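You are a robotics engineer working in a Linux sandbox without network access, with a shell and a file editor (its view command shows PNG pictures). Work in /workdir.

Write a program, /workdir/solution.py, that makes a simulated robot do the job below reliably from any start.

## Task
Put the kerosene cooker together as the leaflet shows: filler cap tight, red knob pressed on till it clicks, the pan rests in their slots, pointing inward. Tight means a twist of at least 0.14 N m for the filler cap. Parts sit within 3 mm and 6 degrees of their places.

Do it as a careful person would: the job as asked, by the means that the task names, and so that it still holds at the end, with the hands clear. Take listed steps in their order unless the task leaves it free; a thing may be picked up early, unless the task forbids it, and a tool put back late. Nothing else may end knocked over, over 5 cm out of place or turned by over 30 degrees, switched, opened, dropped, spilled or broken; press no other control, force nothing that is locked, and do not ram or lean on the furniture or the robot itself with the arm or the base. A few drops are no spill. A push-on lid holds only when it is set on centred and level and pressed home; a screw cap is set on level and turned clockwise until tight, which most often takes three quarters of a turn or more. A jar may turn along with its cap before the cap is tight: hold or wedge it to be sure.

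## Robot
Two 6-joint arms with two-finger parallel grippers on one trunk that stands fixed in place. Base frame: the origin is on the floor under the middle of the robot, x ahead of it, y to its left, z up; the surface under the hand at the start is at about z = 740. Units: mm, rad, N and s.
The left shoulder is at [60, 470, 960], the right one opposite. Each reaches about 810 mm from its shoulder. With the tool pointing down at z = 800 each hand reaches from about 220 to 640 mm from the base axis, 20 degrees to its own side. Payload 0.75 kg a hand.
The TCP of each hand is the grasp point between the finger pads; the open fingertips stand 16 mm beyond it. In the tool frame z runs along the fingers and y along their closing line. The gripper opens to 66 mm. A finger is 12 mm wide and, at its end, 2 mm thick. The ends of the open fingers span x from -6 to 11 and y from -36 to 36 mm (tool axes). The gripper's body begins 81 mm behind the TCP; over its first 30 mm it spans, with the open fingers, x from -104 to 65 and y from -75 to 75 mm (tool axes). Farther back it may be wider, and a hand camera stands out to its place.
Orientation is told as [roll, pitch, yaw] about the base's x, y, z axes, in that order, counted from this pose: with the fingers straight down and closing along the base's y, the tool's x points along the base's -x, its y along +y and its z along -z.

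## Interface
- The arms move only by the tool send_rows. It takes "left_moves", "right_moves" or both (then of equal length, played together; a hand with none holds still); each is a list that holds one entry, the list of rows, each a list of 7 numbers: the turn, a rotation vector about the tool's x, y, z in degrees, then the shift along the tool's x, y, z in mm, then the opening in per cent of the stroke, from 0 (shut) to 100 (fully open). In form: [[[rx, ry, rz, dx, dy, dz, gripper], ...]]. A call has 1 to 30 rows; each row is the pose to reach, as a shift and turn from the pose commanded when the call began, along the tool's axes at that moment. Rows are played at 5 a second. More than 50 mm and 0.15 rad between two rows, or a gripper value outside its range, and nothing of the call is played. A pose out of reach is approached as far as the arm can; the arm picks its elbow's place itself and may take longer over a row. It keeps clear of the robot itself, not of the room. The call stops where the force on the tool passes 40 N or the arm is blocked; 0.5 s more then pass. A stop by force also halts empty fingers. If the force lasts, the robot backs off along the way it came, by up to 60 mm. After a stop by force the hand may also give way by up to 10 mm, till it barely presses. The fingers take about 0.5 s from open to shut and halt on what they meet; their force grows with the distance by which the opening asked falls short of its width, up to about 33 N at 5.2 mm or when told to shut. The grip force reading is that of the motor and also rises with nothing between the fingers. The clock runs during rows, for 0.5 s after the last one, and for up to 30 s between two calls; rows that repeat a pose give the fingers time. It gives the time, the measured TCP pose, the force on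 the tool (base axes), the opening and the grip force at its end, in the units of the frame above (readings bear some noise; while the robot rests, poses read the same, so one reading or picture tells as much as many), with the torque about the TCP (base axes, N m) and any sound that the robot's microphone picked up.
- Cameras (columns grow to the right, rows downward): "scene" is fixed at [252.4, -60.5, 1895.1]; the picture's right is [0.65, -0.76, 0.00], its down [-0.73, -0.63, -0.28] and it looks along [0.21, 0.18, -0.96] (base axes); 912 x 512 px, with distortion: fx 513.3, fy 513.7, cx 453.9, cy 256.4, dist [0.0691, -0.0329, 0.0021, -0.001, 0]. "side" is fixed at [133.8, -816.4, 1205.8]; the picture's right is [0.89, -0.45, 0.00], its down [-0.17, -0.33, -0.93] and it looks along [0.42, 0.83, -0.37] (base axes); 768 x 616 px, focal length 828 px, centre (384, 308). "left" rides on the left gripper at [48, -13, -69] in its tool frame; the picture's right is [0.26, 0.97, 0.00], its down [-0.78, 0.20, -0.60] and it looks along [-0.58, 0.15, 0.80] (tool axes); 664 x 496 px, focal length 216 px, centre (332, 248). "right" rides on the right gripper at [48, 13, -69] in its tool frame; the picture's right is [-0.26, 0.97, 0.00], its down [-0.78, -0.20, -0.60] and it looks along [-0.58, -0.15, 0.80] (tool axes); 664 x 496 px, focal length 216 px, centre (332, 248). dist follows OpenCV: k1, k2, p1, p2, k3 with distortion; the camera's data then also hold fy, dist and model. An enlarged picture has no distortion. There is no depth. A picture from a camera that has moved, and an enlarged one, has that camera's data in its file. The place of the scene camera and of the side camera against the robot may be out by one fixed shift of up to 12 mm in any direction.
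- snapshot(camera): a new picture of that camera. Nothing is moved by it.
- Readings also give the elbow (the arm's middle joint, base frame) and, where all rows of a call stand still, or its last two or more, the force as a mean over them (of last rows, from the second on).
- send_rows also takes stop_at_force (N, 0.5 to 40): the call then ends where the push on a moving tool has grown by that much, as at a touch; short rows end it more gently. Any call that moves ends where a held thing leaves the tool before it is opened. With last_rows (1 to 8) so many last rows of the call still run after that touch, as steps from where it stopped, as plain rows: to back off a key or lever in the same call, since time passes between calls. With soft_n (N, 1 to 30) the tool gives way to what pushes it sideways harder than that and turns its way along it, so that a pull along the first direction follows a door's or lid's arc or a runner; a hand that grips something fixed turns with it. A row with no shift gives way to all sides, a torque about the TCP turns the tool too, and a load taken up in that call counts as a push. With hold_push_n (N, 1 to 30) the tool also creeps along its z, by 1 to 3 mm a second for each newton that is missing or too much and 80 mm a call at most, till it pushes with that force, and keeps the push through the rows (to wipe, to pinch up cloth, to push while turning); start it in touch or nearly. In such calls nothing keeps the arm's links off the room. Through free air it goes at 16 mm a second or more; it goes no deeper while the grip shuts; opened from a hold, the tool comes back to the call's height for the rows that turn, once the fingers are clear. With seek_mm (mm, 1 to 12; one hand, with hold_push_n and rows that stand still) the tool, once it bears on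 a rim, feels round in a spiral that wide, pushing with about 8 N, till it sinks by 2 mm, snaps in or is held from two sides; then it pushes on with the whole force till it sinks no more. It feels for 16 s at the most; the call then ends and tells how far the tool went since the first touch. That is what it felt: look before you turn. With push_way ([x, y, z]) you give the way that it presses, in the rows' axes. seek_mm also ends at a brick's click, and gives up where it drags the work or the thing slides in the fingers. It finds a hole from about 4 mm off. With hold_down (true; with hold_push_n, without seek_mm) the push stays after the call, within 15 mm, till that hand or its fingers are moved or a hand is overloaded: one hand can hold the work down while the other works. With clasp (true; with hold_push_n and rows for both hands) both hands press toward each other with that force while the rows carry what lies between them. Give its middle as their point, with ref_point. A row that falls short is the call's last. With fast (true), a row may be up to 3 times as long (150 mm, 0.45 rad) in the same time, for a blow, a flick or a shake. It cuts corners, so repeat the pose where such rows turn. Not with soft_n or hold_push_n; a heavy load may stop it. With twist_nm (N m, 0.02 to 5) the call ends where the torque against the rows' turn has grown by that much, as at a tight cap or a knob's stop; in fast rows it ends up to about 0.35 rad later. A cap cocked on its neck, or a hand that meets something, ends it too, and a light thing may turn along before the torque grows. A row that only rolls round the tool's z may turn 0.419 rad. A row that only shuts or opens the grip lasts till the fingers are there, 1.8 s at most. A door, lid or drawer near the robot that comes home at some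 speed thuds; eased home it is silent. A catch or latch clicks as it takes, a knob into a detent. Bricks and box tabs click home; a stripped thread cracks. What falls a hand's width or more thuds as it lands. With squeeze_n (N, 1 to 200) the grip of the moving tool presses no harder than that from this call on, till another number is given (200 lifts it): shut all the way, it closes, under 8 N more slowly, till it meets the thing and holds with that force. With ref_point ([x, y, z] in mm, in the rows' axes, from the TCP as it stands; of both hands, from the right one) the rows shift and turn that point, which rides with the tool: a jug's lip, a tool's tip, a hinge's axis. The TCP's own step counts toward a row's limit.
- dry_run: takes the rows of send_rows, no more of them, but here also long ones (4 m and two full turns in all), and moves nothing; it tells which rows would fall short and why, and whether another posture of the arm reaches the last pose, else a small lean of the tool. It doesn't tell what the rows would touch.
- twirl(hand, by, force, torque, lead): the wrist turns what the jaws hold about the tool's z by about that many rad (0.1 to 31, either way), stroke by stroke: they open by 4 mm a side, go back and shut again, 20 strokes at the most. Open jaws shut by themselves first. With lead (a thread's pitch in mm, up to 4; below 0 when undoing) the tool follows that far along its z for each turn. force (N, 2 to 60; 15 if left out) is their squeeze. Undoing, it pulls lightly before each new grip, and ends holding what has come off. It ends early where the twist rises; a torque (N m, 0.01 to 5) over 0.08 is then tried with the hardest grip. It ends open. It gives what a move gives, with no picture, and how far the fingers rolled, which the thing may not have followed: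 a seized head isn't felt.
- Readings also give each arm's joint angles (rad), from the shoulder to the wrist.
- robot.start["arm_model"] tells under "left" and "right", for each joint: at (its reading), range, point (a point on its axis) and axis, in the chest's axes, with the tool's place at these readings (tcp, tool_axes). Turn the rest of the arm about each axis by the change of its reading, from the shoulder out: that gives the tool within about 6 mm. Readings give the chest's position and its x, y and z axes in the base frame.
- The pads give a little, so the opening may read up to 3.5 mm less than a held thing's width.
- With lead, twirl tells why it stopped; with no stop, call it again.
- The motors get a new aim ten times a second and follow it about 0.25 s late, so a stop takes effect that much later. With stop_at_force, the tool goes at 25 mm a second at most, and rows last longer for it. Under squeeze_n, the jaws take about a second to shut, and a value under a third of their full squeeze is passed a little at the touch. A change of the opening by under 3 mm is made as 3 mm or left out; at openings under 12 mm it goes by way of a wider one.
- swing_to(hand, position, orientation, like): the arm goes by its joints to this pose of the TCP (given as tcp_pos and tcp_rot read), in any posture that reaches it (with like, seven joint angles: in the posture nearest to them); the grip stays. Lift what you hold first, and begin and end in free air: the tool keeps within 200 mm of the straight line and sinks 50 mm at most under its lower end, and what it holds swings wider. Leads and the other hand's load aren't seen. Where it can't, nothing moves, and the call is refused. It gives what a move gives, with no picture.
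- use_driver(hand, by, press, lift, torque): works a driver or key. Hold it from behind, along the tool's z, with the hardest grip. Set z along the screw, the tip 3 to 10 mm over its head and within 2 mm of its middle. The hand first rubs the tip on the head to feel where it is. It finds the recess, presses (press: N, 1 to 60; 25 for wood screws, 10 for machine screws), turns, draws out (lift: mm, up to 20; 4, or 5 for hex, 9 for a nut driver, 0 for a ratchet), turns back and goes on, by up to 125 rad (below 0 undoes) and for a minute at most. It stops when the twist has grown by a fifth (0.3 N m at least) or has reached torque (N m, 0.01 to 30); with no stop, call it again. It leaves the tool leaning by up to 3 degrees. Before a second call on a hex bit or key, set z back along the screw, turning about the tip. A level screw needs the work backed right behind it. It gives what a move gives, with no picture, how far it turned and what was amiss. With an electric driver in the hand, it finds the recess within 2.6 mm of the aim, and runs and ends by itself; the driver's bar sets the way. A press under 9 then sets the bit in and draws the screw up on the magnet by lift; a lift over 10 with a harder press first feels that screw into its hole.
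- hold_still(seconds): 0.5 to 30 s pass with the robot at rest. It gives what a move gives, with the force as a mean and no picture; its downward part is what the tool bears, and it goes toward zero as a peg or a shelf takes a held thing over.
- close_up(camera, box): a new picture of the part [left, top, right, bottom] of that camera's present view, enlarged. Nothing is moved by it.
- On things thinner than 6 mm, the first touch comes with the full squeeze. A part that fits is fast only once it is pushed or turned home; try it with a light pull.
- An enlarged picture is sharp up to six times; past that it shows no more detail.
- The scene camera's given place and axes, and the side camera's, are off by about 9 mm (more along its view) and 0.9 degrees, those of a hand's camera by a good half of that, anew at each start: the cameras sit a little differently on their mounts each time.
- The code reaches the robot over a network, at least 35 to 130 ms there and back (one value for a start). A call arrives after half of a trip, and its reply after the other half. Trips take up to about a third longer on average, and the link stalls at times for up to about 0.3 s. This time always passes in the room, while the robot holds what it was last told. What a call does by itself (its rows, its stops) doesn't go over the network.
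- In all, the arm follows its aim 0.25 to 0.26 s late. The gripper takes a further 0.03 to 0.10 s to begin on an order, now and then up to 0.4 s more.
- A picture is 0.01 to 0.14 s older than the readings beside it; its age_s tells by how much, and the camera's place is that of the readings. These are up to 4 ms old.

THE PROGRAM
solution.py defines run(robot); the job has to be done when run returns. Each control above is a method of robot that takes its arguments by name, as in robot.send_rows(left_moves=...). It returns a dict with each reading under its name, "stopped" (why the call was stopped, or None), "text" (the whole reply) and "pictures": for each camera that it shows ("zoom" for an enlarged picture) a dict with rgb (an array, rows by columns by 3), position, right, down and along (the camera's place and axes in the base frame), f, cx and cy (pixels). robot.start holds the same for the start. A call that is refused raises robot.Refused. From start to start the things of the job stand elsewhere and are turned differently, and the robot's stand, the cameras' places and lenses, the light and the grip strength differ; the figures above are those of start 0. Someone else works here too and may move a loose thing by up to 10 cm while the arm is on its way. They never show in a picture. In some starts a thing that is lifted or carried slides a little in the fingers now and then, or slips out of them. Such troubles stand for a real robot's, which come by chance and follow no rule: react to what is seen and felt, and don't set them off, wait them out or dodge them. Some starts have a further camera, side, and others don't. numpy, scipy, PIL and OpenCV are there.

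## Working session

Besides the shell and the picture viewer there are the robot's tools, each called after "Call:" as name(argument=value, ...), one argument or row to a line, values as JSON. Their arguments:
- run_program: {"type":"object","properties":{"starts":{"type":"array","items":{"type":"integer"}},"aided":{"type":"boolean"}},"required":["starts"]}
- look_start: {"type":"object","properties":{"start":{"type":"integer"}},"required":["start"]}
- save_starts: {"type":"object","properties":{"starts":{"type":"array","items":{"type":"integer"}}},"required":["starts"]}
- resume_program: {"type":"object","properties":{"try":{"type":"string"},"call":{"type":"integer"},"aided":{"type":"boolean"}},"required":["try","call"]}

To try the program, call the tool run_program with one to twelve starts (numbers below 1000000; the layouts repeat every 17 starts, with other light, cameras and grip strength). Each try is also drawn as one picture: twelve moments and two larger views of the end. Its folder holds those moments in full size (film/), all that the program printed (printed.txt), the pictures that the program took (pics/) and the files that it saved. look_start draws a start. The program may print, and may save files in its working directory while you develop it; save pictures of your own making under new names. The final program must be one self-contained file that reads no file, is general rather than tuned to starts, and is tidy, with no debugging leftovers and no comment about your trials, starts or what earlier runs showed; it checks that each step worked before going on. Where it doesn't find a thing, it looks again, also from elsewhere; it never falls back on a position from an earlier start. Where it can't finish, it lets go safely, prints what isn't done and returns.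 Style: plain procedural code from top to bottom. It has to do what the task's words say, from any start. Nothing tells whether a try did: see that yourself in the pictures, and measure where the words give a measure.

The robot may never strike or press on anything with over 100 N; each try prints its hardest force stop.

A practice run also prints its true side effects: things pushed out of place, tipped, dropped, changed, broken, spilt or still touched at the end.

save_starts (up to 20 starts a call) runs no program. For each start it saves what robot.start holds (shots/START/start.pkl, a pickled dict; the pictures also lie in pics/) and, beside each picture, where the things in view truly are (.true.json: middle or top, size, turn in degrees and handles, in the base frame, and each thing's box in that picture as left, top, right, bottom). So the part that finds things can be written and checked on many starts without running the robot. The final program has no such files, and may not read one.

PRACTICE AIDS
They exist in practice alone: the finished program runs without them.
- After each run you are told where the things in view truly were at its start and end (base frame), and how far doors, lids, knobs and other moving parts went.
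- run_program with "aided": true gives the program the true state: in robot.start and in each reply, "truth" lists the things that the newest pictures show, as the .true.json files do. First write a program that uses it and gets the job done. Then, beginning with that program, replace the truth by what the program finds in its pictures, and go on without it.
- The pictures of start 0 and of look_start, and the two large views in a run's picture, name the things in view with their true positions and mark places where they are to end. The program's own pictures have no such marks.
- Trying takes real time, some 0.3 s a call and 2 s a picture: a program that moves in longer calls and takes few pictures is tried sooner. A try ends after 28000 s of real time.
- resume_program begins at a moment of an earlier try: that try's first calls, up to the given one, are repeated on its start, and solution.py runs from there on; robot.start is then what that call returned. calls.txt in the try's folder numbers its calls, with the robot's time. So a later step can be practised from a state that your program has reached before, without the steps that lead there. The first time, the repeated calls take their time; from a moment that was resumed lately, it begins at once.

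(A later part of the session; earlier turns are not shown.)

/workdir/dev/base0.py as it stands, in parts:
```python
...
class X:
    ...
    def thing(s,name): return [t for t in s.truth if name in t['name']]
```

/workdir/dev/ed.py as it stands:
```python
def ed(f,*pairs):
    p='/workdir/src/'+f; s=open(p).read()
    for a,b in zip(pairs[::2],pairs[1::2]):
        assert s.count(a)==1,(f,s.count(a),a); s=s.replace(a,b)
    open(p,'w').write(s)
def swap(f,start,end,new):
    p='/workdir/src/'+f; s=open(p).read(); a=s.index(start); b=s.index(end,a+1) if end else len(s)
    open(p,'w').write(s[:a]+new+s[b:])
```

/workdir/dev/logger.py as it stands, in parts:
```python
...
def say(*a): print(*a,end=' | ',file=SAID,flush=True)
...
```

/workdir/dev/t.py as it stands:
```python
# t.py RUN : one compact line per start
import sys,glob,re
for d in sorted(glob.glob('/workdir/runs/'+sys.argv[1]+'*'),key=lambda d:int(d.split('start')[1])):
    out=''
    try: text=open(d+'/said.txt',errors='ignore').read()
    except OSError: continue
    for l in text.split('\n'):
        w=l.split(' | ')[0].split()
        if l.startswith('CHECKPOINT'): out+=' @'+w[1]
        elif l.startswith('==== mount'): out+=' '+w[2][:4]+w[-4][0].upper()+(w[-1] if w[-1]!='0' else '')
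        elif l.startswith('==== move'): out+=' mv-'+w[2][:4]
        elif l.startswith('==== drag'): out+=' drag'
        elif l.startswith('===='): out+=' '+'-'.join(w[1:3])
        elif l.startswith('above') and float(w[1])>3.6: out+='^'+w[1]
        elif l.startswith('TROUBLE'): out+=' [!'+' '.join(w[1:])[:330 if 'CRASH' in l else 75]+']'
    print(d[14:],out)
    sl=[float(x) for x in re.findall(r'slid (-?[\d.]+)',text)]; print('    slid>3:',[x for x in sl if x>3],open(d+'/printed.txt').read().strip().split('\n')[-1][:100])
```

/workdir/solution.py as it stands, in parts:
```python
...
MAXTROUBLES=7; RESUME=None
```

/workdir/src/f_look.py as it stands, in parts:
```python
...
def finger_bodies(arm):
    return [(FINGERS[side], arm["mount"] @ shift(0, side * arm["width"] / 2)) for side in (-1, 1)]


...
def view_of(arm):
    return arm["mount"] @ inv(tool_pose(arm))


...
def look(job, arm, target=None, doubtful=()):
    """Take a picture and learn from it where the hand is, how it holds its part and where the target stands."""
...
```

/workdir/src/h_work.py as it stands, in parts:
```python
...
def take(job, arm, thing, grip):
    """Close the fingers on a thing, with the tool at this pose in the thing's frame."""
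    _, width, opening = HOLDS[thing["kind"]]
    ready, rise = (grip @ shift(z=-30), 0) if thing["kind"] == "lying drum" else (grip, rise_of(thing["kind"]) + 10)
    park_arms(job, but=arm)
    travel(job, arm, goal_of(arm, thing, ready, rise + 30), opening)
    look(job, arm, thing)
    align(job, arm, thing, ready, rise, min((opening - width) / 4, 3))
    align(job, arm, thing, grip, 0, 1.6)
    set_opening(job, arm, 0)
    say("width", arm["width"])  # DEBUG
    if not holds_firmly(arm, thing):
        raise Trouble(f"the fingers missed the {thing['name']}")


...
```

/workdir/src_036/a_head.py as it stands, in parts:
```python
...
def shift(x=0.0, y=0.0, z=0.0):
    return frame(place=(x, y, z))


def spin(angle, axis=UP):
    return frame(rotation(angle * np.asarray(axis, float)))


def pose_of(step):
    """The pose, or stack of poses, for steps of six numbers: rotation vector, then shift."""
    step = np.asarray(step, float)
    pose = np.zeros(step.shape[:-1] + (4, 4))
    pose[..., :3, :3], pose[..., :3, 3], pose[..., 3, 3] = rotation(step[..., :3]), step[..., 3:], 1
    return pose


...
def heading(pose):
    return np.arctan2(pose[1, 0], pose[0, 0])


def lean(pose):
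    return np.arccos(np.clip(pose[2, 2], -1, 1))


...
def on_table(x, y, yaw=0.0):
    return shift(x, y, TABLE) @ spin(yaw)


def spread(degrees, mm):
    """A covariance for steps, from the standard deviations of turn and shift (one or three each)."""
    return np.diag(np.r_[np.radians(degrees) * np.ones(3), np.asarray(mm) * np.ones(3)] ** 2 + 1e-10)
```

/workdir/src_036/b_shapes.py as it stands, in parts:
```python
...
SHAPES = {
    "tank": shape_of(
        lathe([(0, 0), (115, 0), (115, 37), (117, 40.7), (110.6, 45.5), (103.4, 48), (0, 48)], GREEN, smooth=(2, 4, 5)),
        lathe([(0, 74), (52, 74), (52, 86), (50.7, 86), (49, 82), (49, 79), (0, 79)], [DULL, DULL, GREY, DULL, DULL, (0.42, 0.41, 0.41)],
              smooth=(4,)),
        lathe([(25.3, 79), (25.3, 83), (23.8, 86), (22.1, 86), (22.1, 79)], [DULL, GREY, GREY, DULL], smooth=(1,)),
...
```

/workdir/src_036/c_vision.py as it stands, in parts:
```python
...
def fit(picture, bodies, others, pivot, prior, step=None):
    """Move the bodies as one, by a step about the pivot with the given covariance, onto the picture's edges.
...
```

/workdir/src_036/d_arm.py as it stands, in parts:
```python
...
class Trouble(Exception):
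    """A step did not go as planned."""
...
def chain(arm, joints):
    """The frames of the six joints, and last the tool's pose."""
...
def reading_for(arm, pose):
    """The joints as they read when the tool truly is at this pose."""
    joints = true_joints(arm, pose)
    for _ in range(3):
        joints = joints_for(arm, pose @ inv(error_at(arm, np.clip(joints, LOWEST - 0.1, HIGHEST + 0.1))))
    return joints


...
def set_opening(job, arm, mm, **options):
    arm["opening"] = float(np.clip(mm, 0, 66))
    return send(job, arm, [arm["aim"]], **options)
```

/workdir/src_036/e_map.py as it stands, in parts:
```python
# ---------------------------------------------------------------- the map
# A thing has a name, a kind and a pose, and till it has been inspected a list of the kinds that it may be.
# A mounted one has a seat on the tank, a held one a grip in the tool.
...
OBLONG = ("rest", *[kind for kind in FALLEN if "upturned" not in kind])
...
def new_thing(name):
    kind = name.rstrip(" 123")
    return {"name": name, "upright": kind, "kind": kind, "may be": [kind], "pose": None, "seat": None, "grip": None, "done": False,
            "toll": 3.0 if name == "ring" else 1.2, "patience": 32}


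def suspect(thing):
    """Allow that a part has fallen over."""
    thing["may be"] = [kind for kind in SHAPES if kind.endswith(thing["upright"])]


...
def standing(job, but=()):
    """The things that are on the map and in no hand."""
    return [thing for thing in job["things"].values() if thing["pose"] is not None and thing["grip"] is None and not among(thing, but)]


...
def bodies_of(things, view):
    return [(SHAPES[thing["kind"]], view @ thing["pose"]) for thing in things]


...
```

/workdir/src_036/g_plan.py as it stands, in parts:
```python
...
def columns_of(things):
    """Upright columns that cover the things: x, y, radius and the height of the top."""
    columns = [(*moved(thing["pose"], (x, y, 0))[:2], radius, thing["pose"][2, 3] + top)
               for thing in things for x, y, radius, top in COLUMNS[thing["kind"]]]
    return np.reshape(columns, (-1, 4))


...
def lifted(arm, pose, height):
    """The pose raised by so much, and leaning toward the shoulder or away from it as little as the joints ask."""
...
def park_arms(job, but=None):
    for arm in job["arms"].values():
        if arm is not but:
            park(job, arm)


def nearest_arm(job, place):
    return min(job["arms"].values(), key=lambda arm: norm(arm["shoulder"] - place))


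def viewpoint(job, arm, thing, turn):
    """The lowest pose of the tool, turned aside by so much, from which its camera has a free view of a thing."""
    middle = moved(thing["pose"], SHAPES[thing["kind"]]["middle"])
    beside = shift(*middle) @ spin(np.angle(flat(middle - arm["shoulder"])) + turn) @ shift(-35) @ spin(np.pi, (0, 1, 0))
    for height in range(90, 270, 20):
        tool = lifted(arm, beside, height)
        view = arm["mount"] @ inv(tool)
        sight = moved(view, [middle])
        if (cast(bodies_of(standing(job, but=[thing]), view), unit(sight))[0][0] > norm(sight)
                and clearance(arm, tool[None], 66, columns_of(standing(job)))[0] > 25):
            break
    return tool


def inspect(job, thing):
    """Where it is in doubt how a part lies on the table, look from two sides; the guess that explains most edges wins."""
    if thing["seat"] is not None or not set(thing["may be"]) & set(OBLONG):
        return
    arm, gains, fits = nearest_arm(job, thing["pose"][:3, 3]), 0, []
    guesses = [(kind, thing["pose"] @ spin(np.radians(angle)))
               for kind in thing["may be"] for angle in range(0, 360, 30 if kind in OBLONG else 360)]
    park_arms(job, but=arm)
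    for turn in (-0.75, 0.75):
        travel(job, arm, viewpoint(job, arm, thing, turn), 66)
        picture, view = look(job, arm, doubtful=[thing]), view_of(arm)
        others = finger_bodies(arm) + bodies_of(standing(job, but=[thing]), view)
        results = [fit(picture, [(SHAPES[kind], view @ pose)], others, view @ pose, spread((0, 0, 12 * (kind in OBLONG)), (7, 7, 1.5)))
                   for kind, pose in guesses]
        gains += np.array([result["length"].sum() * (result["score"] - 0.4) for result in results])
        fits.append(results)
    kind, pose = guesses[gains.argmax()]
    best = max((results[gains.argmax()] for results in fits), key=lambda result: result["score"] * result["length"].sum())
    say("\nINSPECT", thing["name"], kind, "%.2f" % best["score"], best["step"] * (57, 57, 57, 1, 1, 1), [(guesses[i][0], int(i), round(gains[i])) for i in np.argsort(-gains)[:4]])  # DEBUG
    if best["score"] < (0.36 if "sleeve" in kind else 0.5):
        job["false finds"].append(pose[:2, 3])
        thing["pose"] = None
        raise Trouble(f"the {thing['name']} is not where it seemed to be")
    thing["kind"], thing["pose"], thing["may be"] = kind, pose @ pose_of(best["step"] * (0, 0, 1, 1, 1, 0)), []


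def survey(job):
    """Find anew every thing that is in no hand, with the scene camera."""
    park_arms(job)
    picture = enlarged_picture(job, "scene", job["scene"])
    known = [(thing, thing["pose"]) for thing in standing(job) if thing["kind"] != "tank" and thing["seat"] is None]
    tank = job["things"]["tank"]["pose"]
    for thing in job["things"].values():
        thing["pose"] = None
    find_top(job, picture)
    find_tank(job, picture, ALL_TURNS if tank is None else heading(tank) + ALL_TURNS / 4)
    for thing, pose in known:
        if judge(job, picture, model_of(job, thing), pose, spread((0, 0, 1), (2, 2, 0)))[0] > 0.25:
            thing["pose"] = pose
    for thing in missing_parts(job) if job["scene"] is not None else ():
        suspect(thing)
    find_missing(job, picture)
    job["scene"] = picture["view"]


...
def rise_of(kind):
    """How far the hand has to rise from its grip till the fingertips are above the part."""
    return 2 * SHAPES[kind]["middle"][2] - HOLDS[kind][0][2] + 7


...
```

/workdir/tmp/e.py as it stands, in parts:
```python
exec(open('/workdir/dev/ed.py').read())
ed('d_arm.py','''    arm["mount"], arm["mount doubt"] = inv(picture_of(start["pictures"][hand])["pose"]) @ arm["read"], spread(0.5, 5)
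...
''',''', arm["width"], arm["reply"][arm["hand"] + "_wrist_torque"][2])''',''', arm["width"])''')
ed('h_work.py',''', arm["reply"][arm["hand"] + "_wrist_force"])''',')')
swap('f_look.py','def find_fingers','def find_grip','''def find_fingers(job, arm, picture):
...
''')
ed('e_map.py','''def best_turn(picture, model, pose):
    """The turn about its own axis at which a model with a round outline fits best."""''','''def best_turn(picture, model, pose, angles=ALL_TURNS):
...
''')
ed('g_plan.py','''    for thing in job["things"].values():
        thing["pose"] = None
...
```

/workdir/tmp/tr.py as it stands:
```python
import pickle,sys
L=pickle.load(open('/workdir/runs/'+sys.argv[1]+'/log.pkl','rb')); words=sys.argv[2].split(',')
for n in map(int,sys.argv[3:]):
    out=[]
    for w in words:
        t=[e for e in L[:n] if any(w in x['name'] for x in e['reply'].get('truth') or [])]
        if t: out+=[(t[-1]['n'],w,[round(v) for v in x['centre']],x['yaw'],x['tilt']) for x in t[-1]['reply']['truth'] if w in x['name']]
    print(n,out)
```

```bash
cd /workdir && python3 tmp/tr.py 023_start15 ring,tank 9999; cat dev/x32.py | head -60; cat dev/build.sh
```

```text
9999 [(566, 'ring', [472, 160, 780], -99.0, 20), (566, 'tank', [344, 56, 829], -104.0, 0)]
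def run(robot):
    robot=Logged(robot); rng=np.random.default_rng(int(robot.truth[0]['centre'][0]))
    job={"robot":robot,"scene":None,"heard":"","caution":0,"arms":{h:new_arm(robot.start,h) for h in HANDS},"things":{n:new_thing(n) for n in ("tank",)+PARTS}}
    take_stock(job,job['things']['cap']); T=job['things']
    def truth(): return robot.snapshot(camera='scene')['truth']
    t0=[t for t in truth() if 'tank' in t['name']][0]; a=np.radians(t0['yaw'])
    off=T['tank']['pose'][:2,3]-(np.array(t0['centre'][:2])-14.5*np.array([np.cos(a),np.sin(a)]))
    for name in ('cap','knob','spreader','rest 1','rest 2','rest 3','narrow sleeve','wide sleeve','drum'):
        th=T[name]
        try:
            plan=plan_move(job,th,th['pose'][None]@same_poses(th['kind'],np.eye(4)))
            arm=plan['arm']; pick_up(job,th,plan); p=tool_pose(arm)
            h=rng.uniform(40,200); over=rng.random()<.25 and th['kind'] in('cap','knob','spreader','rest')
            goal=shift(z=h)@p
            if over:
                d=unit(p[:2,3]-T['tank']['pose'][:2,3]); goal[:2,3]=T['tank']['pose'][:2,3]+d*rng.uniform(40,110); goal[2,3]=rng.uniform(960,1000)
            goal=lifted(arm,goal@spin(rng.uniform(-.5,.5),(0,1,0))@spin(rng.uniform(-.3,.3),(1,0,0)),0)
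            travel(job,arm,goal); th['grip']=th['pose']=arm['holds']=None
            set_opening(job,arm,66); robot.hold_still(seconds=2); say('\nDROPPED',name,round(h),over)
        except Trouble as t:
            say('\nTROUBLE',t); th['grip']=th['pose']=arm['holds']=None; set_opening(job,arm,66)
    for arm in job['arms'].values(): park(job,arm)
    robot.tag='survey'; enlarged_picture(job,'scene',job['scene']); robot.tag=None; checkpoint(job)
    for t in truth():
        if not any(w in t['name'] for w in('cap','knob','spreader','rest','sleeve','drum')) or t['centre'][2]<735: continue
        say('\nLIES',t['name'],t['centre'],t['yaw'],t['tilt'])
        c=np.r_[np.array(t['centre'][:2])+off,t['centre'][2]]
        arm=min(job['arms'].values(),key=lambda a:norm(a['shoulder']-c))
        for o in job['arms'].values():
            if o is not arm: park(job,o)
        way=unit((c-arm['shoulder'])*(1,1,0))
        for turn in (-.7,.7):
            w=rotation(turn*UP)@way
            for hgt in range(90,260,20):
                goal=lifted(arm,shift(*(c-25*w))@spin(np.arctan2(w[1],w[0]))@spin(np.pi,(0,1,0)),hgt)
                if clearance(arm,goal[None],66,columns_of(standing(job)))[0]>25: break
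            try: travel(job,arm,goal,66); robot.tag=('see',t,c); look(job,arm); robot.tag=None
            except Trouble as e: say('\nTROUBLE',e)
    for arm in job['arms'].values(): park(job,arm)
    checkpoint(job); robot.save()
#!/bin/bash
# build.sh tail.py : solution.py = src + dev logging + experiment
cd /workdir; cat src/[a-y]_*.py dev/logger.py "$@" > solution.py; python3 -m py_compile solution.py
```

```bash
cd /workdir && python3 - <<'E'
exec(open('/workdir/dev/ed.py').read())
ed('e_map.py','''# A thing has a name, a kind and a pose, and till it has been inspected a list of the kinds that it may be.''',
'''# A thing has a name, a kind and a pose; while it is in doubt how it lies, it may be any of a list of kinds.''',
'''"may be": [kind], "pose": None, "seat": None, "grip": None, "done": False,
            "toll"''','''"may be": [kind], "in doubt": kind == "rest",
            "pose": None, "seat": None, "grip": None, "done": False, "toll"''',
'''    thing["may be"] = [kind for kind in SHAPES if kind.endswith(thing["upright"])]''',
'''    thing["may be"], thing["in doubt"] = [kind for kind in SHAPES if kind.endswith(thing["upright"])], True''')
ed('g_plan.py','''thing["pose"][2, 3] + top)
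''','''thing["pose"][2, 3] + top + radius * np.sin(lean(thing["pose"])))
''','''def viewpoint(job, arm, thing, turn):
    """The lowest pose of the tool, turned aside by so much, from which its camera has a free view of a thing."""''',
'''def viewpoint(job, arm, thing, turn, least=90):
    """The lowest pose of the tool, turned aside by so much, from which its camera has a free view of a thing."""''',
'range(90, 270, 20)','range(least, 270, 20)')
swap('g_plan.py','def inspect','def survey','''def guesses_for(thing):
    """The ways in which a part may lie where it was found: kind, pose, and how loosely that holds. The ring may lean on something."""
    if thing["kind"] == "ring":
        tilts = [spin(tilt, (np.cos(way), np.sin(way), 0)) for tilt in (0.2, 0.55) for way in np.radians(range(0, 360, 45))]
        return [("ring", on_table(*thing["pose"][:2, 3], heading(thing["pose"])) @ shift(z=94 * np.sin(lean(tilt))) @ tilt,
                 spread((7, 7, 15), (10, 10, 12))) for tilt in tilts]
    return [(kind, thing["pose"] @ spin(np.radians(angle)), spread((0, 0, 12 * (kind in OBLONG)), (7, 7, 1.5)))
            for kind in thing["may be"] for angle in range(0, 360, 30 if kind in OBLONG else 360)]


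def inspect(job, thing):
    """Where it is in doubt how a part lies on the table, look from two sides; the guess that explains most edges wins."""
    if thing["seat"] is not None or not thing["in doubt"]:
        return
    arm, guesses, gains, fits = nearest_arm(job, thing["pose"][:3, 3]), guesses_for(thing), 0, []
    park_arms(job, but=arm)
    for turn in (-0.75, 0.75):
        travel(job, arm, viewpoint(job, arm, thing, turn, 170 if thing["kind"] == "ring" else 90), 66)
        picture, view = look(job, arm, doubtful=[thing]), view_of(arm)
        others = finger_bodies(arm) + bodies_of(standing(job, but=[thing]), view)
        fits.append([fit(picture, [(SHAPES[kind], view @ pose)], others, view @ pose, prior) for kind, pose, prior in guesses])
        gains += np.array([result["length"].sum() * (result["score"] - 0.4) for result in fits[-1]])
    kind, pose, _ = guesses[gains.argmax()]
    best = max((results[gains.argmax()] for results in fits), key=lambda result: result["score"] * result["length"].sum())
    say("\\nINSPECT", thing["name"], kind, "%.2f" % best["score"], best["step"] * (57, 57, 57, 1, 1, 1), "lean %.0f" % np.degrees(lean(pose @ pose_of(best["step"]))), [(guesses[i][0], int(i), round(gains[i])) for i in np.argsort(-gains)[:4]])  # DEBUG
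    if best["score"] < (0.36 if "sleeve" in kind else 0.5):
        job["false finds"].append(pose[:2, 3])
        thing["pose"] = None
        raise Trouble(f"the {thing['name']} is not where it seemed to be")
    thing["kind"], thing["may be"], thing["in doubt"] = kind, [kind], False
    thing["pose"] = pose @ pose_of(best["step"] * (1, 1, 1, 1, 1, kind == "ring"))


''')
ed('h_work.py','''    ready, rise = (grip @ shift(z=-30), 0) if thing["kind"] == "lying drum" else (grip, rise_of(thing["kind"]) + 10)
''','''    aslant = thing["kind"] == "lying drum" or lean(thing["pose"]) > 0.1
    ready, rise = (grip @ shift(z=-30), 0) if aslant else (grip, rise_of(thing["kind"]) + 10)
''')
E
cat > dev/x37.py <<'E'
# drop experiment: only the parts that are needed, one of them let go on its way across
NEEDS={'cap':['cap'],'knob':['knob'],'narrow sleeve':['narrow sleeve'],'spreader':['narrow sleeve','spreader'],'wide sleeve':['wide sleeve'],'drum':['drum'],'ring':['drum','ring'],'rest 1':['drum','ring','rest 1']}
X={}
def to_do(job):
    if not X:
        t=job['robot'].truth; key=int(abs(t[0]['centre'][0])*7+abs(t[0]['centre'][1]))+int(job['robot'].start['pictures']['scene']['rgb'][::7,::7].sum()%1000); rng=np.random.default_rng(key)
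        X['part']=VICTIMS[key%len(VICTIMS)]; X['at']=rng.uniform(*WHERE); X['left']=1; say('\nVICTIM',X)
    return [job['things'][n] for n in NEEDS[X['part']] if not job['things'][n]['done']]
_drive=drive; _travel=travel
def travel(job,arm,goal,opening=None,watchful=False):
    X['armed']=watchful and X.get('left') and arm['holds']['name']==X['part']; X['legs']=0; X['goal']=goal
    _travel(job,arm,goal,opening,watchful); X['armed']=False
def drive(job,arm,course,**o):
    if X.get('armed') and norm(course[-1]-reading_for(arm,lifted(arm,X['goal'],0)))<.02:
        X['armed']=X['left']=0; P=np.array([chain(arm,j)[6][:3,3] for j in course]); d=norm(P[:,:2]-P[-1,:2],axis=1); k=int(np.argmax(d<=X['at']))
        _drive(job,arm,course[:max(k,1)]); say('\nDROPPED',X['part'],'to go %.0f z %.0f'%(d[max(k-1,0)],P[max(k-1,0),2]-740))
        arm['opening']=66; _drive(job,arm,course[max(k,1)-1:k+1]); job['robot'].hold_still(seconds=2); set_opening(job,arm,0)
        t=job['robot'].snapshot(camera='scene')['truth']; tk=[x for x in t if 'tank' in x['name']][0]; c=truthC(tk)
        say([(x['centre'],'r%.0f'%norm(np.array(x['centre'][:2])-c),x['tilt']) for x in t if X['part'].split()[0] in x['name']])
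        raise Trouble('test drop')
    _drive(job,arm,course,**o)
def truthC(t): a=np.radians(t['yaw']); return np.array(t['centre'][:2])-14.5*np.array([np.cos(a),np.sin(a)])
RESUME=None; MAXTROUBLES=5
E
(cat dev/x37.py; echo "VICTIMS=['ring']; WHERE=(0,220)") > tmp/x.py; dev/build.sh tmp/x.py
```

```text
(no output)
```

Call:
run_program(
  starts=[52,53,54,55,56,58,59,60,61,62,63,66],
  aided=true,
)

```text
start 52: the program ran to its end; ended at 299 s after 245 calls; force stops 0; side effects: none; picture: runs/037_start52/film.png
truly, at the start (base frame, mm): kerosene cooker tank middle [419.0, -10.0, 829.0], turned 180.0 degrees; narrow flame sleeve middle [428.0, -298.0, 777.0], turned 51.0 degrees; flame spreader middle [534.0, -333.0, 752.0], turned -63.0 degrees; wide flame sleeve middle [645.0, -157.0, 775.0], turned 174.0 degrees; heat drum middle [689.0, -344.0, 780.0], turned 98.0 degrees; cooker top ring middle [537.0, 225.0, 749.0], turned -89.0 degrees; pan rest middle [349.0, 207.0, 757.0], turned -50.0 degrees; pan rest middle [433.0, 407.0, 757.0], turned -140.0 degrees; pan rest middle [399.0, 295.0, 757.0], turned 121.0 degrees; filler cap middle [489.0, -214.0, 749.0], turned 28.0 degrees; wick lever knob middle [350.0, -221.0, 751.0], turned -79.0 degrees
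truly, at the end (base frame, mm): kerosene cooker tank middle [358.0, 58.0, 829.0], turned 157.0 degrees; narrow flame sleeve middle [428.0, -298.0, 777.0], turned 51.0 degrees; flame spreader middle [534.0, -333.0, 752.0], turned -63.0 degrees; wide flame sleeve middle [645.0, -157.0, 775.0], turned 174.0 degrees; heat drum middle [371.0, 51.0, 859.0], turned 118.0 degrees; cooker top ring middle [372.0, 51.0, 914.0], turned -83.0 degrees; pan rest middle [478.0, 492.0, 757.0], turned 31.0 degrees; pan rest middle [433.0, 407.0, 757.0], turned -140.0 degrees; pan rest middle [399.0, 295.0, 757.0], turned 121.0 degrees; filler cap middle [489.0, -214.0, 749.0], turned 28.0 degrees; wick lever knob middle [350.0, -221.0, 751.0], turned -79.0 degrees
Setback with the ring: test drop.

start 53: the program ran to its end; ended at 451 s after 391 calls; force stops 0; side effects: none; picture: runs/037_start53/film.png
truly, at the start (base frame, mm): kerosene cooker tank middle [589.0, -80.0, 829.0], turned -99.0 degrees; narrow flame sleeve middle [358.0, -175.0, 777.0], turned -80.0 degrees; flame spreader middle [534.0, -314.0, 752.0], turned -152.0 degrees; wide flame sleeve middle [589.0, -397.0, 775.0], turned -160.0 degrees; heat drum middle [658.0, -515.0, 780.0], turned -156.0 degrees; cooker top ring middle [588.0, 298.0, 749.0], turned 88.0 degrees; pan rest middle [456.0, 108.0, 757.0], turned 138.0 degrees; pan rest middle [376.0, 206.0, 757.0], turned 101.0 degrees; pan rest middle [435.0, 282.0, 757.0], turned 99.0 degrees; filler cap middle [360.0, -277.0, 749.0], turned 148.0 degrees; wick lever knob middle [645.0, -298.0, 751.0], turned 44.0 degrees
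truly, at the end (base frame, mm): kerosene cooker tank middle [395.0, 116.0, 829.0], turned 113.0 degrees; narrow flame sleeve middle [358.0, -175.0, 777.0], turned -80.0 degrees; flame spreader middle [534.0, -314.0, 752.0], turned -152.0 degrees; wide flame sleeve middle [589.0, -397.0, 775.0], turned -160.0 degrees; heat drum middle [400.0, 102.0, 859.0], turned 95.0 degrees; cooker top ring middle [402.0, 103.0, 914.0], turned 113.0 degrees; pan rest middle [485.0, 480.0, 757.0], turned -180.0 degrees; pan rest middle [443.0, 387.0, 757.0], turned -179.0 degrees; pan rest middle [435.0, 282.0, 757.0], turned 99.0 degrees; filler cap middle [360.0, -277.0, 749.0], turned 148.0 degrees; wick lever knob middle [645.0, -298.0, 751.0], turned 44.0 degrees
Setback with the ring: test drop.

start 54: the program ran to its end; ended at 505 s after 448 calls; force stops 0; side effects: none; picture: runs/037_start54/film.png
truly, at the start (base frame, mm): kerosene cooker tank middle [485.0, -58.0, 829.0], turned -79.0 degrees; narrow flame sleeve middle [354.0, -252.0, 777.0], turned -172.0 degrees; flame spreader middle [371.0, -374.0, 752.0], turned 170.0 degrees; wide flame sleeve middle [475.0, -436.0, 775.0], turned 162.0 degrees; heat drum middle [495.0, -310.0, 780.0], turned 77.0 degrees; cooker top ring middle [595.0, 270.0, 749.0], turned -91.0 degrees; pan rest middle [298.0, 170.0, 757.0], turned -120.0 degrees; pan rest middle [397.0, 246.0, 757.0], turned -91.0 degrees; pan rest middle [469.0, 213.0, 757.0], turned -91.0 degrees; filler cap middle [666.0, -364.0, 749.0], turned -85.0 degrees; wick lever knob middle [657.0, -172.0, 751.0], turned 86.0 degrees
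truly, at the end (base frame, mm): kerosene cooker tank middle [400.0, 39.0, 829.0], turned -80.0 degrees; narrow flame sleeve middle [354.0, -252.0, 777.0], turned -172.0 degrees; flame spreader middle [371.0, -374.0, 752.0], turned 170.0 degrees; wide flame sleeve middle [475.0, -436.0, 775.0], turned 162.0 degrees; heat drum middle [398.0, 52.0, 859.0], turned -22.0 degrees; cooker top ring middle [398.0, 53.0, 914.0], turned -80.0 degrees; pan rest middle [492.0, 502.0, 757.0], turned 1.0 degrees; pan rest middle [397.0, 246.0, 757.0], turned -91.0 degrees; pan rest middle [468.0, 213.0, 757.0], turned -90.0 degrees; filler cap middle [666.0, -364.0, 749.0], turned -85.0 degrees; wick lever knob middle [657.0, -172.0, 751.0], turned 86.0 degrees
Setback with the drum: the drum does not go down.
Setback with the ring: test drop.

start 55: the program ran to its end; ended at 442 s after 382 calls; force stops 0; side effects: none; picture: runs/037_start55/film.png
truly, at the start (base frame, mm): kerosene cooker tank middle [472.0, 67.0, 829.0], turned -90.0 degrees; narrow flame sleeve middle [349.0, -278.0, 777.0], turned -19.0 degrees; flame spreader middle [454.0, -404.0, 752.0], turned 65.0 degrees; wide flame sleeve middle [391.0, -152.0, 775.0], turned 63.0 degrees; heat drum middle [591.0, -249.0, 780.0], turned -157.0 degrees; cooker top ring middle [557.0, 395.0, 749.0], turned 32.0 degrees; pan rest middle [381.0, 247.0, 757.0], turned 56.0 degrees; pan rest middle [301.0, 215.0, 757.0], turned -117.0 degrees; pan rest middle [376.0, 443.0, 757.0], turned 61.0 degrees; filler cap middle [627.0, -384.0, 749.0], turned 103.0 degrees; wick lever knob middle [295.0, -126.0, 751.0], turned 177.0 degrees
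truly, at the end (base frame, mm): kerosene cooker tank middle [357.0, 38.0, 829.0], turned -116.0 degrees; narrow flame sleeve middle [349.0, -278.0, 777.0], turned -19.0 degrees; flame spreader middle [454.0, -404.0, 752.0], turned 65.0 degrees; wide flame sleeve middle [457.0, -518.0, 775.0], turned 32.0 degrees; heat drum middle [363.0, 50.0, 859.0], turned 148.0 degrees; cooker top ring middle [363.0, 50.0, 914.0], turned 4.0 degrees; pan rest middle [381.0, 247.0, 757.0], turned 56.0 degrees; pan rest middle [301.0, 215.0, 757.0], turned -117.0 degrees; pan rest middle [376.0, 443.0, 757.0], turned 61.0 degrees; filler cap middle [627.0, -384.0, 749.0], turned 103.0 degrees; wick lever knob middle [295.0, -126.0, 751.0], turned 177.0 degrees
Setback with the ring: test drop.
Setback with the ring: the tank is not where it was.

start 56: the program ran to its end; ended at 1234 s after 714 calls; force stops 0; side effects: none; picture: runs/037_start56/film.png
truly, at the start (base frame, mm): kerosene cooker tank middle [546.0, 23.0, 829.0], turned -85.0 degrees; narrow flame sleeve middle [389.0, -278.0, 777.0], turned -77.0 degrees; flame spreader middle [581.0, -359.0, 752.0], turned -12.0 degrees; wide flame sleeve middle [326.0, 4.0, 775.0], turned 166.0 degrees; heat drum middle [628.0, -191.0, 780.0], turned 3.0 degrees; cooker top ring middle [508.0, 410.0, 749.0], turned -113.0 degrees; pan rest middle [588.0, 229.0, 757.0], turned 153.0 degrees; pan rest middle [318.0, 175.0, 757.0], turned 118.0 degrees; pan rest middle [344.0, 380.0, 757.0], turned -52.0 degrees; filler cap middle [370.0, -195.0, 749.0], turned -148.0 degrees; wick lever knob middle [564.0, -298.0, 751.0], turned 23.0 degrees
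truly, at the end (base frame, mm): kerosene cooker tank middle [387.0, 67.0, 829.0], turned -83.0 degrees; narrow flame sleeve middle [389.0, -278.0, 777.0], turned -77.0 degrees; flame spreader middle [581.0, -359.0, 752.0], turned -12.0 degrees; wide flame sleeve middle [487.0, 240.0, 775.0], turned -15.0 degrees; heat drum middle [385.0, 81.0, 859.0], turned -7.0 degrees; cooker top ring middle [467.0, 216.0, 813.0], turned -95.0 degrees; pan rest middle [588.0, 229.0, 757.0], turned 153.0 degrees; pan rest middle [408.0, 283.0, 757.0], turned 150.0 degrees; pan rest middle [344.0, 380.0, 757.0], turned -52.0 degrees; filler cap middle [370.0, -195.0, 749.0], turned -148.0 degrees; wick lever knob middle [564.0, -298.0, 751.0], turned 23.0 degrees
Setback with the ring: test drop.
Setback with the ring: the ring is not to be found.
Setback with the ring: the ring is not to be found.
Setback with the ring: the ring is not to be found.
Setback with the ring: the ring is not to be found.

start 58: the program ran to its end; ended at 706 s after 676 calls; force stops 0; side effects: none; picture: runs/037_start58/film.png
truly, at the start (base frame, mm): kerosene cooker tank middle [486.0, -67.0, 829.0], turned -89.0 degrees; narrow flame sleeve middle [759.0, -264.0, 777.0], turned -142.0 degrees; flame spreader middle [648.0, -388.0, 752.0], turned 80.0 degrees; wide flame sleeve middle [420.0, -257.0, 775.0], turned -107.0 degrees; heat drum middle [497.0, -454.0, 780.0], turned -26.0 degrees; cooker top ring middle [569.0, 235.0, 749.0], turned -22.0 degrees; pan rest middle [419.0, 157.0, 757.0], turned -94.0 degrees; pan rest middle [339.0, 132.0, 757.0], turned -46.0 degrees; pan rest middle [362.0, 371.0, 757.0], turned 140.0 degrees; filler cap middle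 [515.0, -241.0, 749.0], turned -10.0 degrees; wick lever knob middle [295.0, -202.0, 751.0], turned -179.0 degrees
truly, at the end (base frame, mm): kerosene cooker tank middle [386.0, 49.0, 829.0], turned -74.0 degrees; narrow flame sleeve middle [759.0, -264.0, 777.0], turned -142.0 degrees; flame spreader middle [648.0, -388.0, 752.0], turned 80.0 degrees; wide flame sleeve middle [420.0, -257.0, 775.0], turned -107.0 degrees; heat drum middle [383.0, 63.0, 859.0], turned -117.0 degrees; cooker top ring middle [493.0, 134.0, 831.0], turned -34.0 degrees; pan rest middle [486.0, 403.0, 757.0], turned 180.0 degrees; pan rest middle [487.0, 499.0, 757.0], turned 1.0 degrees; pan rest middle [362.0, 371.0, 757.0], turned 140.0 degrees; filler cap middle [515.0, -241.0, 749.0], turned -10.0 degrees; wick lever knob middle [295.0, -202.0, 751.0], turned -179.0 degrees
Setback with the ring: test drop.
Setback with the ring: the ring is not to be found.
Setback with the ring: the ring is not to be found.
Setback with the ring: the ring is not to be found.
Setback with the ring: the ring is not to be found.

start 59: the program ran to its end; ended at 341 s after 278 calls; force stops 0; side effects: none; picture: runs/037_start59/film.png
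truly, at the start (base frame, mm): kerosene cooker tank middle [465.0, -121.0, 829.0], turned -179.0 degrees; narrow flame sleeve middle [431.0, -350.0, 777.0], turned 142.0 degrees; flame spreader middle [562.0, -330.0, 752.0], turned 164.0 degrees; wide flame sleeve middle [681.0, -224.0, 775.0], turned 161.0 degrees; heat drum middle [557.0, -511.0, 780.0], turned -104.0 degrees; cooker top ring middle [577.0, 213.0, 749.0], turned 125.0 degrees; pan rest middle [349.0, 72.0, 757.0], turned 116.0 degrees; pan rest middle [335.0, 214.0, 757.0], turned 127.0 degrees; pan rest middle [318.0, 325.0, 757.0], turned -18.0 degrees; filler cap middle [413.0, -490.0, 749.0], turned -109.0 degrees; wick lever knob middle [363.0, -431.0, 751.0], turned 69.0 degrees
truly, at the end (base frame, mm): kerosene cooker tank middle [345.0, 33.0, 829.0], turned 130.0 degrees; narrow flame sleeve middle [431.0, -350.0, 777.0], turned 142.0 degrees; flame spreader middle [562.0, -330.0, 752.0], turned 164.0 degrees; wide flame sleeve middle [681.0, -224.0, 775.0], turned 161.0 degrees; heat drum middle [353.0, 21.0, 859.0], turned -35.0 degrees; cooker top ring middle [353.0, 21.0, 914.0], turned 130.0 degrees; pan rest middle [486.0, 382.0, 757.0], turned 180.0 degrees; pan rest middle [335.0, 214.0, 757.0], turned 127.0 degrees; pan rest middle [318.0, 325.0, 757.0], turned -18.0 degrees; filler cap middle [413.0, -490.0, 749.0], turned -109.0 degrees; wick lever knob middle [363.0, -431.0, 751.0], turned 69.0 degrees
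Setback with the ring: test drop.

start 60: the program ran to its end; ended at 648 s after 668 calls; force stops 0; side effects: none; picture: runs/037_start60/film.png
truly, at the start (base frame, mm): kerosene cooker tank middle [498.0, 18.0, 829.0], turned 180.0 degrees; narrow flame sleeve middle [451.0, -384.0, 777.0], turned 65.0 degrees; flame spreader middle [283.0, -325.0, 752.0], turned 25.0 degrees; wide flame sleeve middle [552.0, -369.0, 775.0], turned -12.0 degrees; heat drum middle [441.0, -233.0, 780.0], turned -52.0 degrees; cooker top ring middle [487.0, 333.0, 749.0], turned -120.0 degrees; pan rest middle [281.0, 302.0, 757.0], turned -23.0 degrees; pan rest middle [318.0, -92.0, 757.0], turned -82.0 degrees; pan rest middle [283.0, 183.0, 757.0], turned 155.0 degrees; filler cap middle [341.0, -232.0, 749.0], turned -176.0 degrees; wick lever knob middle [374.0, -365.0, 751.0], turned -138.0 degrees
truly, at the end (base frame, mm): kerosene cooker tank middle [368.0, 102.0, 829.0], turned 143.0 degrees; narrow flame sleeve middle [451.0, -384.0, 777.0], turned 65.0 degrees; flame spreader middle [283.0, -325.0, 752.0], turned 25.0 degrees; wide flame sleeve middle [552.0, -369.0, 775.0], turned -12.0 degrees; heat drum middle [380.0, 92.0, 859.0], turned 161.0 degrees; cooker top ring middle [460.0, 245.0, 792.0], turned -108.0 degrees; pan rest middle [281.0, 302.0, 757.0], turned -23.0 degrees; pan rest middle [318.0, -92.0, 757.0], turned -82.0 degrees; pan rest middle [466.0, 499.0, 757.0], turned -179.0 degrees; filler cap middle [341.0, -232.0, 749.0], turned -176.0 degrees; wick lever knob middle [374.0, -365.0, 751.0], turned -138.0 degrees
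Setback with the ring: test drop.
Setback with the ring: the ring is not to be found.
Setback with the ring: the ring is not to be found.
Setback with the ring: the ring is not to be found.
Setback with the ring: the ring is not to be found.

start 61: the program ran to its end; ended at 612 s after 602 calls; force stops 0; side effects: none; picture: runs/037_start61/film.png
truly, at the start (base frame, mm): kerosene cooker tank middle [549.0, -51.0, 829.0], turned 6.0 degrees; narrow flame sleeve middle [363.0, -176.0, 777.0], turned -68.0 degrees; flame spreader middle [320.0, -256.0, 752.0], turned 38.0 degrees; wide flame sleeve middle [671.0, -297.0, 775.0], turned 20.0 degrees; heat drum middle [548.0, -284.0, 780.0], turned 59.0 degrees; cooker top ring middle [586.0, 287.0, 749.0], turned -86.0 degrees; pan rest middle [386.0, 299.0, 757.0], turned -55.0 degrees; pan rest middle [306.0, 179.0, 757.0], turned -129.0 degrees; pan rest middle [364.0, 369.0, 757.0], turned 155.0 degrees; filler cap middle [448.0, -298.0, 749.0], turned 8.0 degrees; wick lever knob middle [346.0, -394.0, 751.0], turned 7.0 degrees
truly, at the end (base frame, mm): kerosene cooker tank middle [396.0, -7.0, 829.0], turned -59.0 degrees; narrow flame sleeve middle [363.0, -176.0, 777.0], turned -68.0 degrees; flame spreader middle [320.0, -256.0, 752.0], turned 38.0 degrees; wide flame sleeve middle [671.0, -297.0, 775.0], turned 20.0 degrees; heat drum middle [387.0, 4.0, 862.0], turned 0.0 degrees; cooker top ring middle [471.0, 63.0, 823.0], turned -173.0 degrees; pan rest middle [386.0, 299.0, 757.0], turned -55.0 degrees; pan rest middle [306.0, 179.0, 757.0], turned -129.0 degrees; pan rest middle [364.0, 369.0, 757.0], turned 155.0 degrees; filler cap middle [448.0, -298.0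, 749.0], turned 8.0 degrees; wick lever knob middle [346.0, -394.0, 751.0], turned 7.0 degrees
Setback with the drum: the tank is not where it was.
Setback with the ring: test drop.
Setback with the ring: the ring is not to be found.
Setback with the ring: the ring is not to be found.
Setback with the ring: the ring is not to be found.

start 62: the program ran to its end; ended at 603 s after 554 calls; force stops 0; side effects: none; picture: runs/037_start62/film.png
truly, at the start (base frame, mm): kerosene cooker tank middle [437.0, -16.0, 829.0], turned -90.0 degrees; narrow flame sleeve middle [555.0, -491.0, 777.0], turned -27.0 degrees; flame spreader middle [361.0, -246.0, 752.0], turned 126.0 degrees; wide flame sleeve middle [452.0, -308.0, 775.0], turned -176.0 degrees; heat drum middle [669.0, -270.0, 780.0], turned 174.0 degrees; cooker top ring middle [565.0, 311.0, 749.0], turned 70.0 degrees; pan rest middle [404.0, 273.0, 757.0], turned -57.0 degrees; pan rest middle [617.0, -16.0, 757.0], turned 50.0 degrees; pan rest middle [319.0, 250.0, 757.0], turned 15.0 degrees; filler cap middle [579.0, -338.0, 749.0], turned -170.0 degrees; wick lever knob middle [522.0, -274.0, 751.0], turned -99.0 degrees
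truly, at the end (base frame, mm): kerosene cooker tank middle [375.0, 64.0, 829.0], turned -80.0 degrees; narrow flame sleeve middle [555.0, -491.0, 777.0], turned -27.0 degrees; flame spreader middle [361.0, -246.0, 752.0], turned 126.0 degrees; wide flame sleeve middle [452.0, -308.0, 775.0], turned -176.0 degrees; heat drum middle [373.0, 77.0, 859.0], turned -144.0 degrees; cooker top ring middle [398.0, 97.0, 917.0], turned 43.0 degrees; pan rest middle [404.0, 273.0, 757.0], turned -57.0 degrees; pan rest middle [617.0, -16.0, 757.0], turned 50.0 degrees; pan rest middle [319.0, 250.0, 757.0], turned 15.0 degrees; filler cap middle [579.0, -338.0, 749.0], turned -170.0 degrees; wick lever knob middle [522.0, -274.0, 751.0], turned -99.0 degrees
Setback with the ring: test drop.
Setback with the ring: the tank is not where it was.
Setback with the ring: the tank is not to be found.
Setback with the ring: the tank is not to be found.
Setback with the ring: the tank is not to be found.

start 63: the program ran to its end; ended at 319 s after 274 calls; force stops 0; side effects: none; picture: runs/037_start63/film.png
truly, at the start (base frame, mm): kerosene cooker tank middle [477.0, 12.0, 829.0], turned -99.0 degrees; narrow flame sleeve middle [386.0, -427.0, 777.0], turned 152.0 degrees; flame spreader middle [333.0, -342.0, 752.0], turned 50.0 degrees; wide flame sleeve middle [392.0, -255.0, 775.0], turned 118.0 degrees; heat drum middle [589.0, -283.0, 780.0], turned -60.0 degrees; cooker top ring middle [584.0, 312.0, 749.0], turned -85.0 degrees; pan rest middle [342.0, 219.0, 757.0], turned 76.0 degrees; pan rest middle [310.0, -11.0, 757.0], turned 105.0 degrees; pan rest middle [406.0, 420.0, 757.0], turned 104.0 degrees; filler cap middle [476.0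, -319.0, 749.0], turned 70.0 degrees; wick lever knob middle [651.0, -392.0, 751.0], turned 156.0 degrees
truly, at the end (base frame, mm): kerosene cooker tank middle [404.0, 53.0, 829.0], turned -126.0 degrees; narrow flame sleeve middle [386.0, -427.0, 777.0], turned 152.0 degrees; flame spreader middle [333.0, -342.0, 752.0], turned 50.0 degrees; wide flame sleeve middle [392.0, -255.0, 775.0], turned 118.0 degrees; heat drum middle [412.0, 64.0, 859.0], turned -172.0 degrees; cooker top ring middle [412.0, 64.0, 914.0], turned -6.0 degrees; pan rest middle [342.0, 219.0, 757.0], turned 76.0 degrees; pan rest middle [304.0, -7.0, 757.0], turned 106.0 degrees; pan rest middle [406.0, 420.0, 757.0], turned 104.0 degrees; filler cap middle [476.0, -319.0, 749.0], turned 70.0 degrees; wick lever knob middle [651.0, -392.0, 751.0], turned 156.0 degrees
Setback with the ring: test drop.

start 66: the program ran to its end; ended at 343 s after 282 calls; force stops 0; side effects: none; picture: runs/037_start66/film.png
truly, at the start (base frame, mm): kerosene cooker tank middle [423.0, -32.0, 829.0], turned -88.0 degrees; narrow flame sleeve middle [410.0, -480.0, 777.0], turned -166.0 degrees; flame spreader middle [281.0, -307.0, 752.0], turned -54.0 degrees; wide flame sleeve middle [599.0, -83.0, 775.0], turned -5.0 degrees; heat drum middle [497.0, -309.0, 780.0], turned -62.0 degrees; cooker top ring middle [541.0, 239.0, 749.0], turned -105.0 degrees; pan rest middle [379.0, 190.0, 757.0], turned -148.0 degrees; pan rest middle [261.0, 96.0, 757.0], turned 114.0 degrees; pan rest middle [311.0, 346.0, 757.0], turned 15.0 degrees; filler cap middle [366.0, -289.0, 749.0], turned -179.0 degrees; wick lever knob middle [577.0, -159.0, 751.0], turned -5.0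 degrees
truly, at the end (base frame, mm): kerosene cooker tank middle [365.0, 51.0, 829.0], turned -86.0 degrees; narrow flame sleeve middle [410.0, -480.0, 777.0], turned -166.0 degrees; flame spreader middle [281.0, -307.0, 752.0], turned -54.0 degrees; wide flame sleeve middle [599.0, -83.0, 775.0], turned -5.0 degrees; heat drum middle [365.0, 65.0, 859.0], turned -166.0 degrees; cooker top ring middle [364.0, 66.0, 914.0], turned -85.0 degrees; pan rest middle [486.0, 401.0, 757.0], turned 179.0 degrees; pan rest middle [487.0, 499.0, 757.0], turned 180.0 degrees; pan rest middle [311.0, 346.0, 757.0], turned 15.0 degrees; filler cap middle [366.0, -289.0, 749.0], turned -179.0 degrees; wick lever knob middle [577.0, -159.0, 751.0], turned -5.0 degrees
Setback with the ring: test drop.
```

```bash
cd /workdir && python3 dev/t.py 037 | grep -v "slid>3" | cut -c1-330; for s in 52 53 54 55 56 58 59 60 61 62 63 66; do echo $s $(grep -h "DROPPED" runs/037_start$s/said.txt | sed 's/STOP[^|]*|//' | cut -c1-110) $(grep -h "^INSPECT ring" runs/037_start$s/said.txt | cut -c1-80); done; cat tmp/mont.py; ls runs/037_start56/pics | head -30 | tr '\n' ' '
```

```text
037_start52  @0 @25 drumR24 @69 drag @96 mv-rest drag @148 ringL [!172 test drop] @172 @187 ringL
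037_start53  @0 @27 drag @57 drumR16 @102 mv-rest drag @178 drag @203 mv-rest drag @272 drag @299 ringL [!318 test drop] @318 @334 ringL
037_start54  @0 @35 drumR24^9.7^9.6^7.4^9.3^9.6 [!191 the drum does not go down] @191 mv-drum @222 drumR24 @280 mv-rest drag @349 ringL [!370 test drop] @370 @386 ringL8
037_start55  @0 @26 @26 mv-wide drag @90 drumR @139 drag @167 drag @194 ringL [!217 test drop] @217 @233 ringL [!277 the tank is not where it was] @277 mv-ring @311 ringL
037_start56  @0 @32 drag @55 drag @75 drumR24 @136 mv-wide mv-rest drag @238 ringL [!261 test drop] @261 [!375 the ring is not to be found] @375 [!488 the ring is not to be found] @488 [!601 the ring is not to be found] @601 [!714 the ring is not to be found]
037_start58  @0 @32 drumR16 @74 mv-rest mv-rest drag @179 ringL [!207 test drop] @207 [!325 the ring is not to be found] @325 [!442 the ring is not to be found] @442 [!559 the ring is not to be found] @559 [!676 the ring is not to be found]
037_start59  @0 @26 drumR @69 drag @105 mv-rest drag @182 ringL [!202 test drop] @202 @218 ringL
037_start60  @0 @33 drag @60 drumR24 @110 mv-rest drag @186 ringL [!209 test drop] @209 [!324 the ring is not to be found] @324 [!438 the ring is not to be found] @438 [!553 the ring is not to be found] @553 [!668 the ring is not to be found]
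037_start61  @0 @29 drag @55 drumR [!72 the tank is not where it was] @72 mv-drum @103 drag @124 drumR16 @175 drag @200 drag @230 ringL [!251 test drop] @251 [!369 the ring is not to be found] @369 [!485 the ring is not to be found] @485 [!602 the ring is not to be found]
037_start62  @0 @28 drumR24 @68 drag @97 ringL [!120 test drop] @120 [!236 the tank is not where it was] @236 [!343 the tank is not to be found] @343 [!449 the tank is not to be found] @449 [!554 the tank is not to be found]
037_start63  @0 @26 drag @60 drumR @100 drag @147 ringL [!166 test drop] @166 @181 ringL @230 ringL
037_start66  @0 @32 drumR16 @80 mv-rest mv-rest drag @184 ringL [!206 test drop] @206 @222 ringL
52 DROPPED ring to go 210 z 236 | SOUND 169 heard thud | [([519.0, 201.0, 749.0], 'r210', 0)] | INSPECT ring ring 0.83 [ -8. -8.2 -0.1 3.1 -3.4 -19.1] lean 0 [('ring', 1,
53 DROPPED ring to go 234 z 234 | [([559.0, 243.0, 749.0], 'r212', 0)] | INSPECT ring ring 0.82 [ -0.3 -11.8 0.1 4.8 -0.1 -19.1] lean 0 [('ring', 2,
54 DROPPED ring to go 183 z 235 | SOUND 367 heard thud | [([549.0, 165.0, 774.0], 'r188', 16)] | INSPECT ring ring 0.69 [ -8.1 14.7 -0.9 -0.8 -3. -26.6] lean 16 [('ring', 1
55 DROPPED ring to go 213 z 234 | SOUND 214 heard thud | [([503.0, 219.0, 749.0], 'r218', 0)] | INSPECT ring ring 0.76 [ -7.7 -8.5 0.2 3.4 -2.2 -18.4] lean 1 [('ring', 1, INSPECT ring ring 0.83 [ 0.7 -11.5 0.3 2.8 1.3 -19.2] lean 1 [('ring', 2,
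56 DROPPED ring to go 141 z 234 | [([467.0, 216.0, 813.0], 'r157', 9)] |
58 DROPPED ring to go 131 z 233 | [([493.0, 134.0, 831.0], 'r132', 72)] |
59 DROPPED ring to go 241 z 234 | SOUND 199 heard thud | [([540.0, 164.0, 749.0], 'r234', 0)] | INSPECT ring ring 0.77 [ -0.2 11.3 0.1 -2. -0.1 -18.4] lean 0 [('ring', 6,
60 DROPPED ring to go 140 z 233 | [([460.0, 245.0, 792.0], 'r172', 29)] |
61 DROPPED ring to go 60 z 235 | [([471.0, 63.0, 823.0], 'r101', 57)] |
62 DROPPED ring to go 29 z 235 | [([398.0, 97.0, 917.0], 'r32', 8)] |
63 DROPPED ring to go 219 z 233 | SOUND 163 heard thud | [([557.0, 248.0, 749.0], 'r233', 0)] | INSPECT ring ring 0.81 [ 31.3 0. 0.2 0.8 25.9 -41.9] lean 0 [('ring', 12
66 DROPPED ring to go 192 z 239 | SOUND 203 heard thud | [([522.0, 194.0, 771.0], 'r204', 14)] | INSPECT ring ring 0.78 [ 13.2 -15.3 -1.4 5.9 8.5 4.1] lean 14 [('ring', 2
import sys, cv2, numpy as np
# mont.py out cols width files...
out=sys.argv[1]; cols=int(sys.argv[2]); w=int(sys.argv[3]); fs=sys.argv[4:]
ims=[cv2.imread(f) for f in fs]
h=max(int(round(i.shape[0]*w/i.shape[1])) for i in ims)
res=[]
for f,i in zip(fs,ims):
    j=cv2.resize(i,(w,int(round(i.shape[0]*w/i.shape[1]))),interpolation=cv2.INTER_AREA)
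    k=np.zeros((h,w,3),np.uint8); k[:j.shape[0]]=j
    cv2.putText(k,f.split('/')[-1][:-4],(3,14),0,0.45,(0,255,255),1)
    res.append(k)
while len(res)%cols: res.append(res[0]*0)
cv2.imwrite(out,np.vstack([np.hstack(res[i:i+cols]) for i in range(0,len(res),cols)]))
000_left.json 000_left.png 000_right.json 000_right.png 000_scene.json 000_scene.png 000_side.json 000_side.png 007_scene.json 007_scene.png 008_zoom.json 008_zoom.png 009_zoom.json 009_zoom.png 010_zoom.json 010_zoom.png 011_zoom.json 011_zoom.png 012_zoom.json 012_zoom.png 013_zoom.json 013_zoom.png 014_zoom.json 014_zoom.png 015_zoom.json 015_zoom.png 019_left.json 019_left.png 026_right.json 026_right.png 
```

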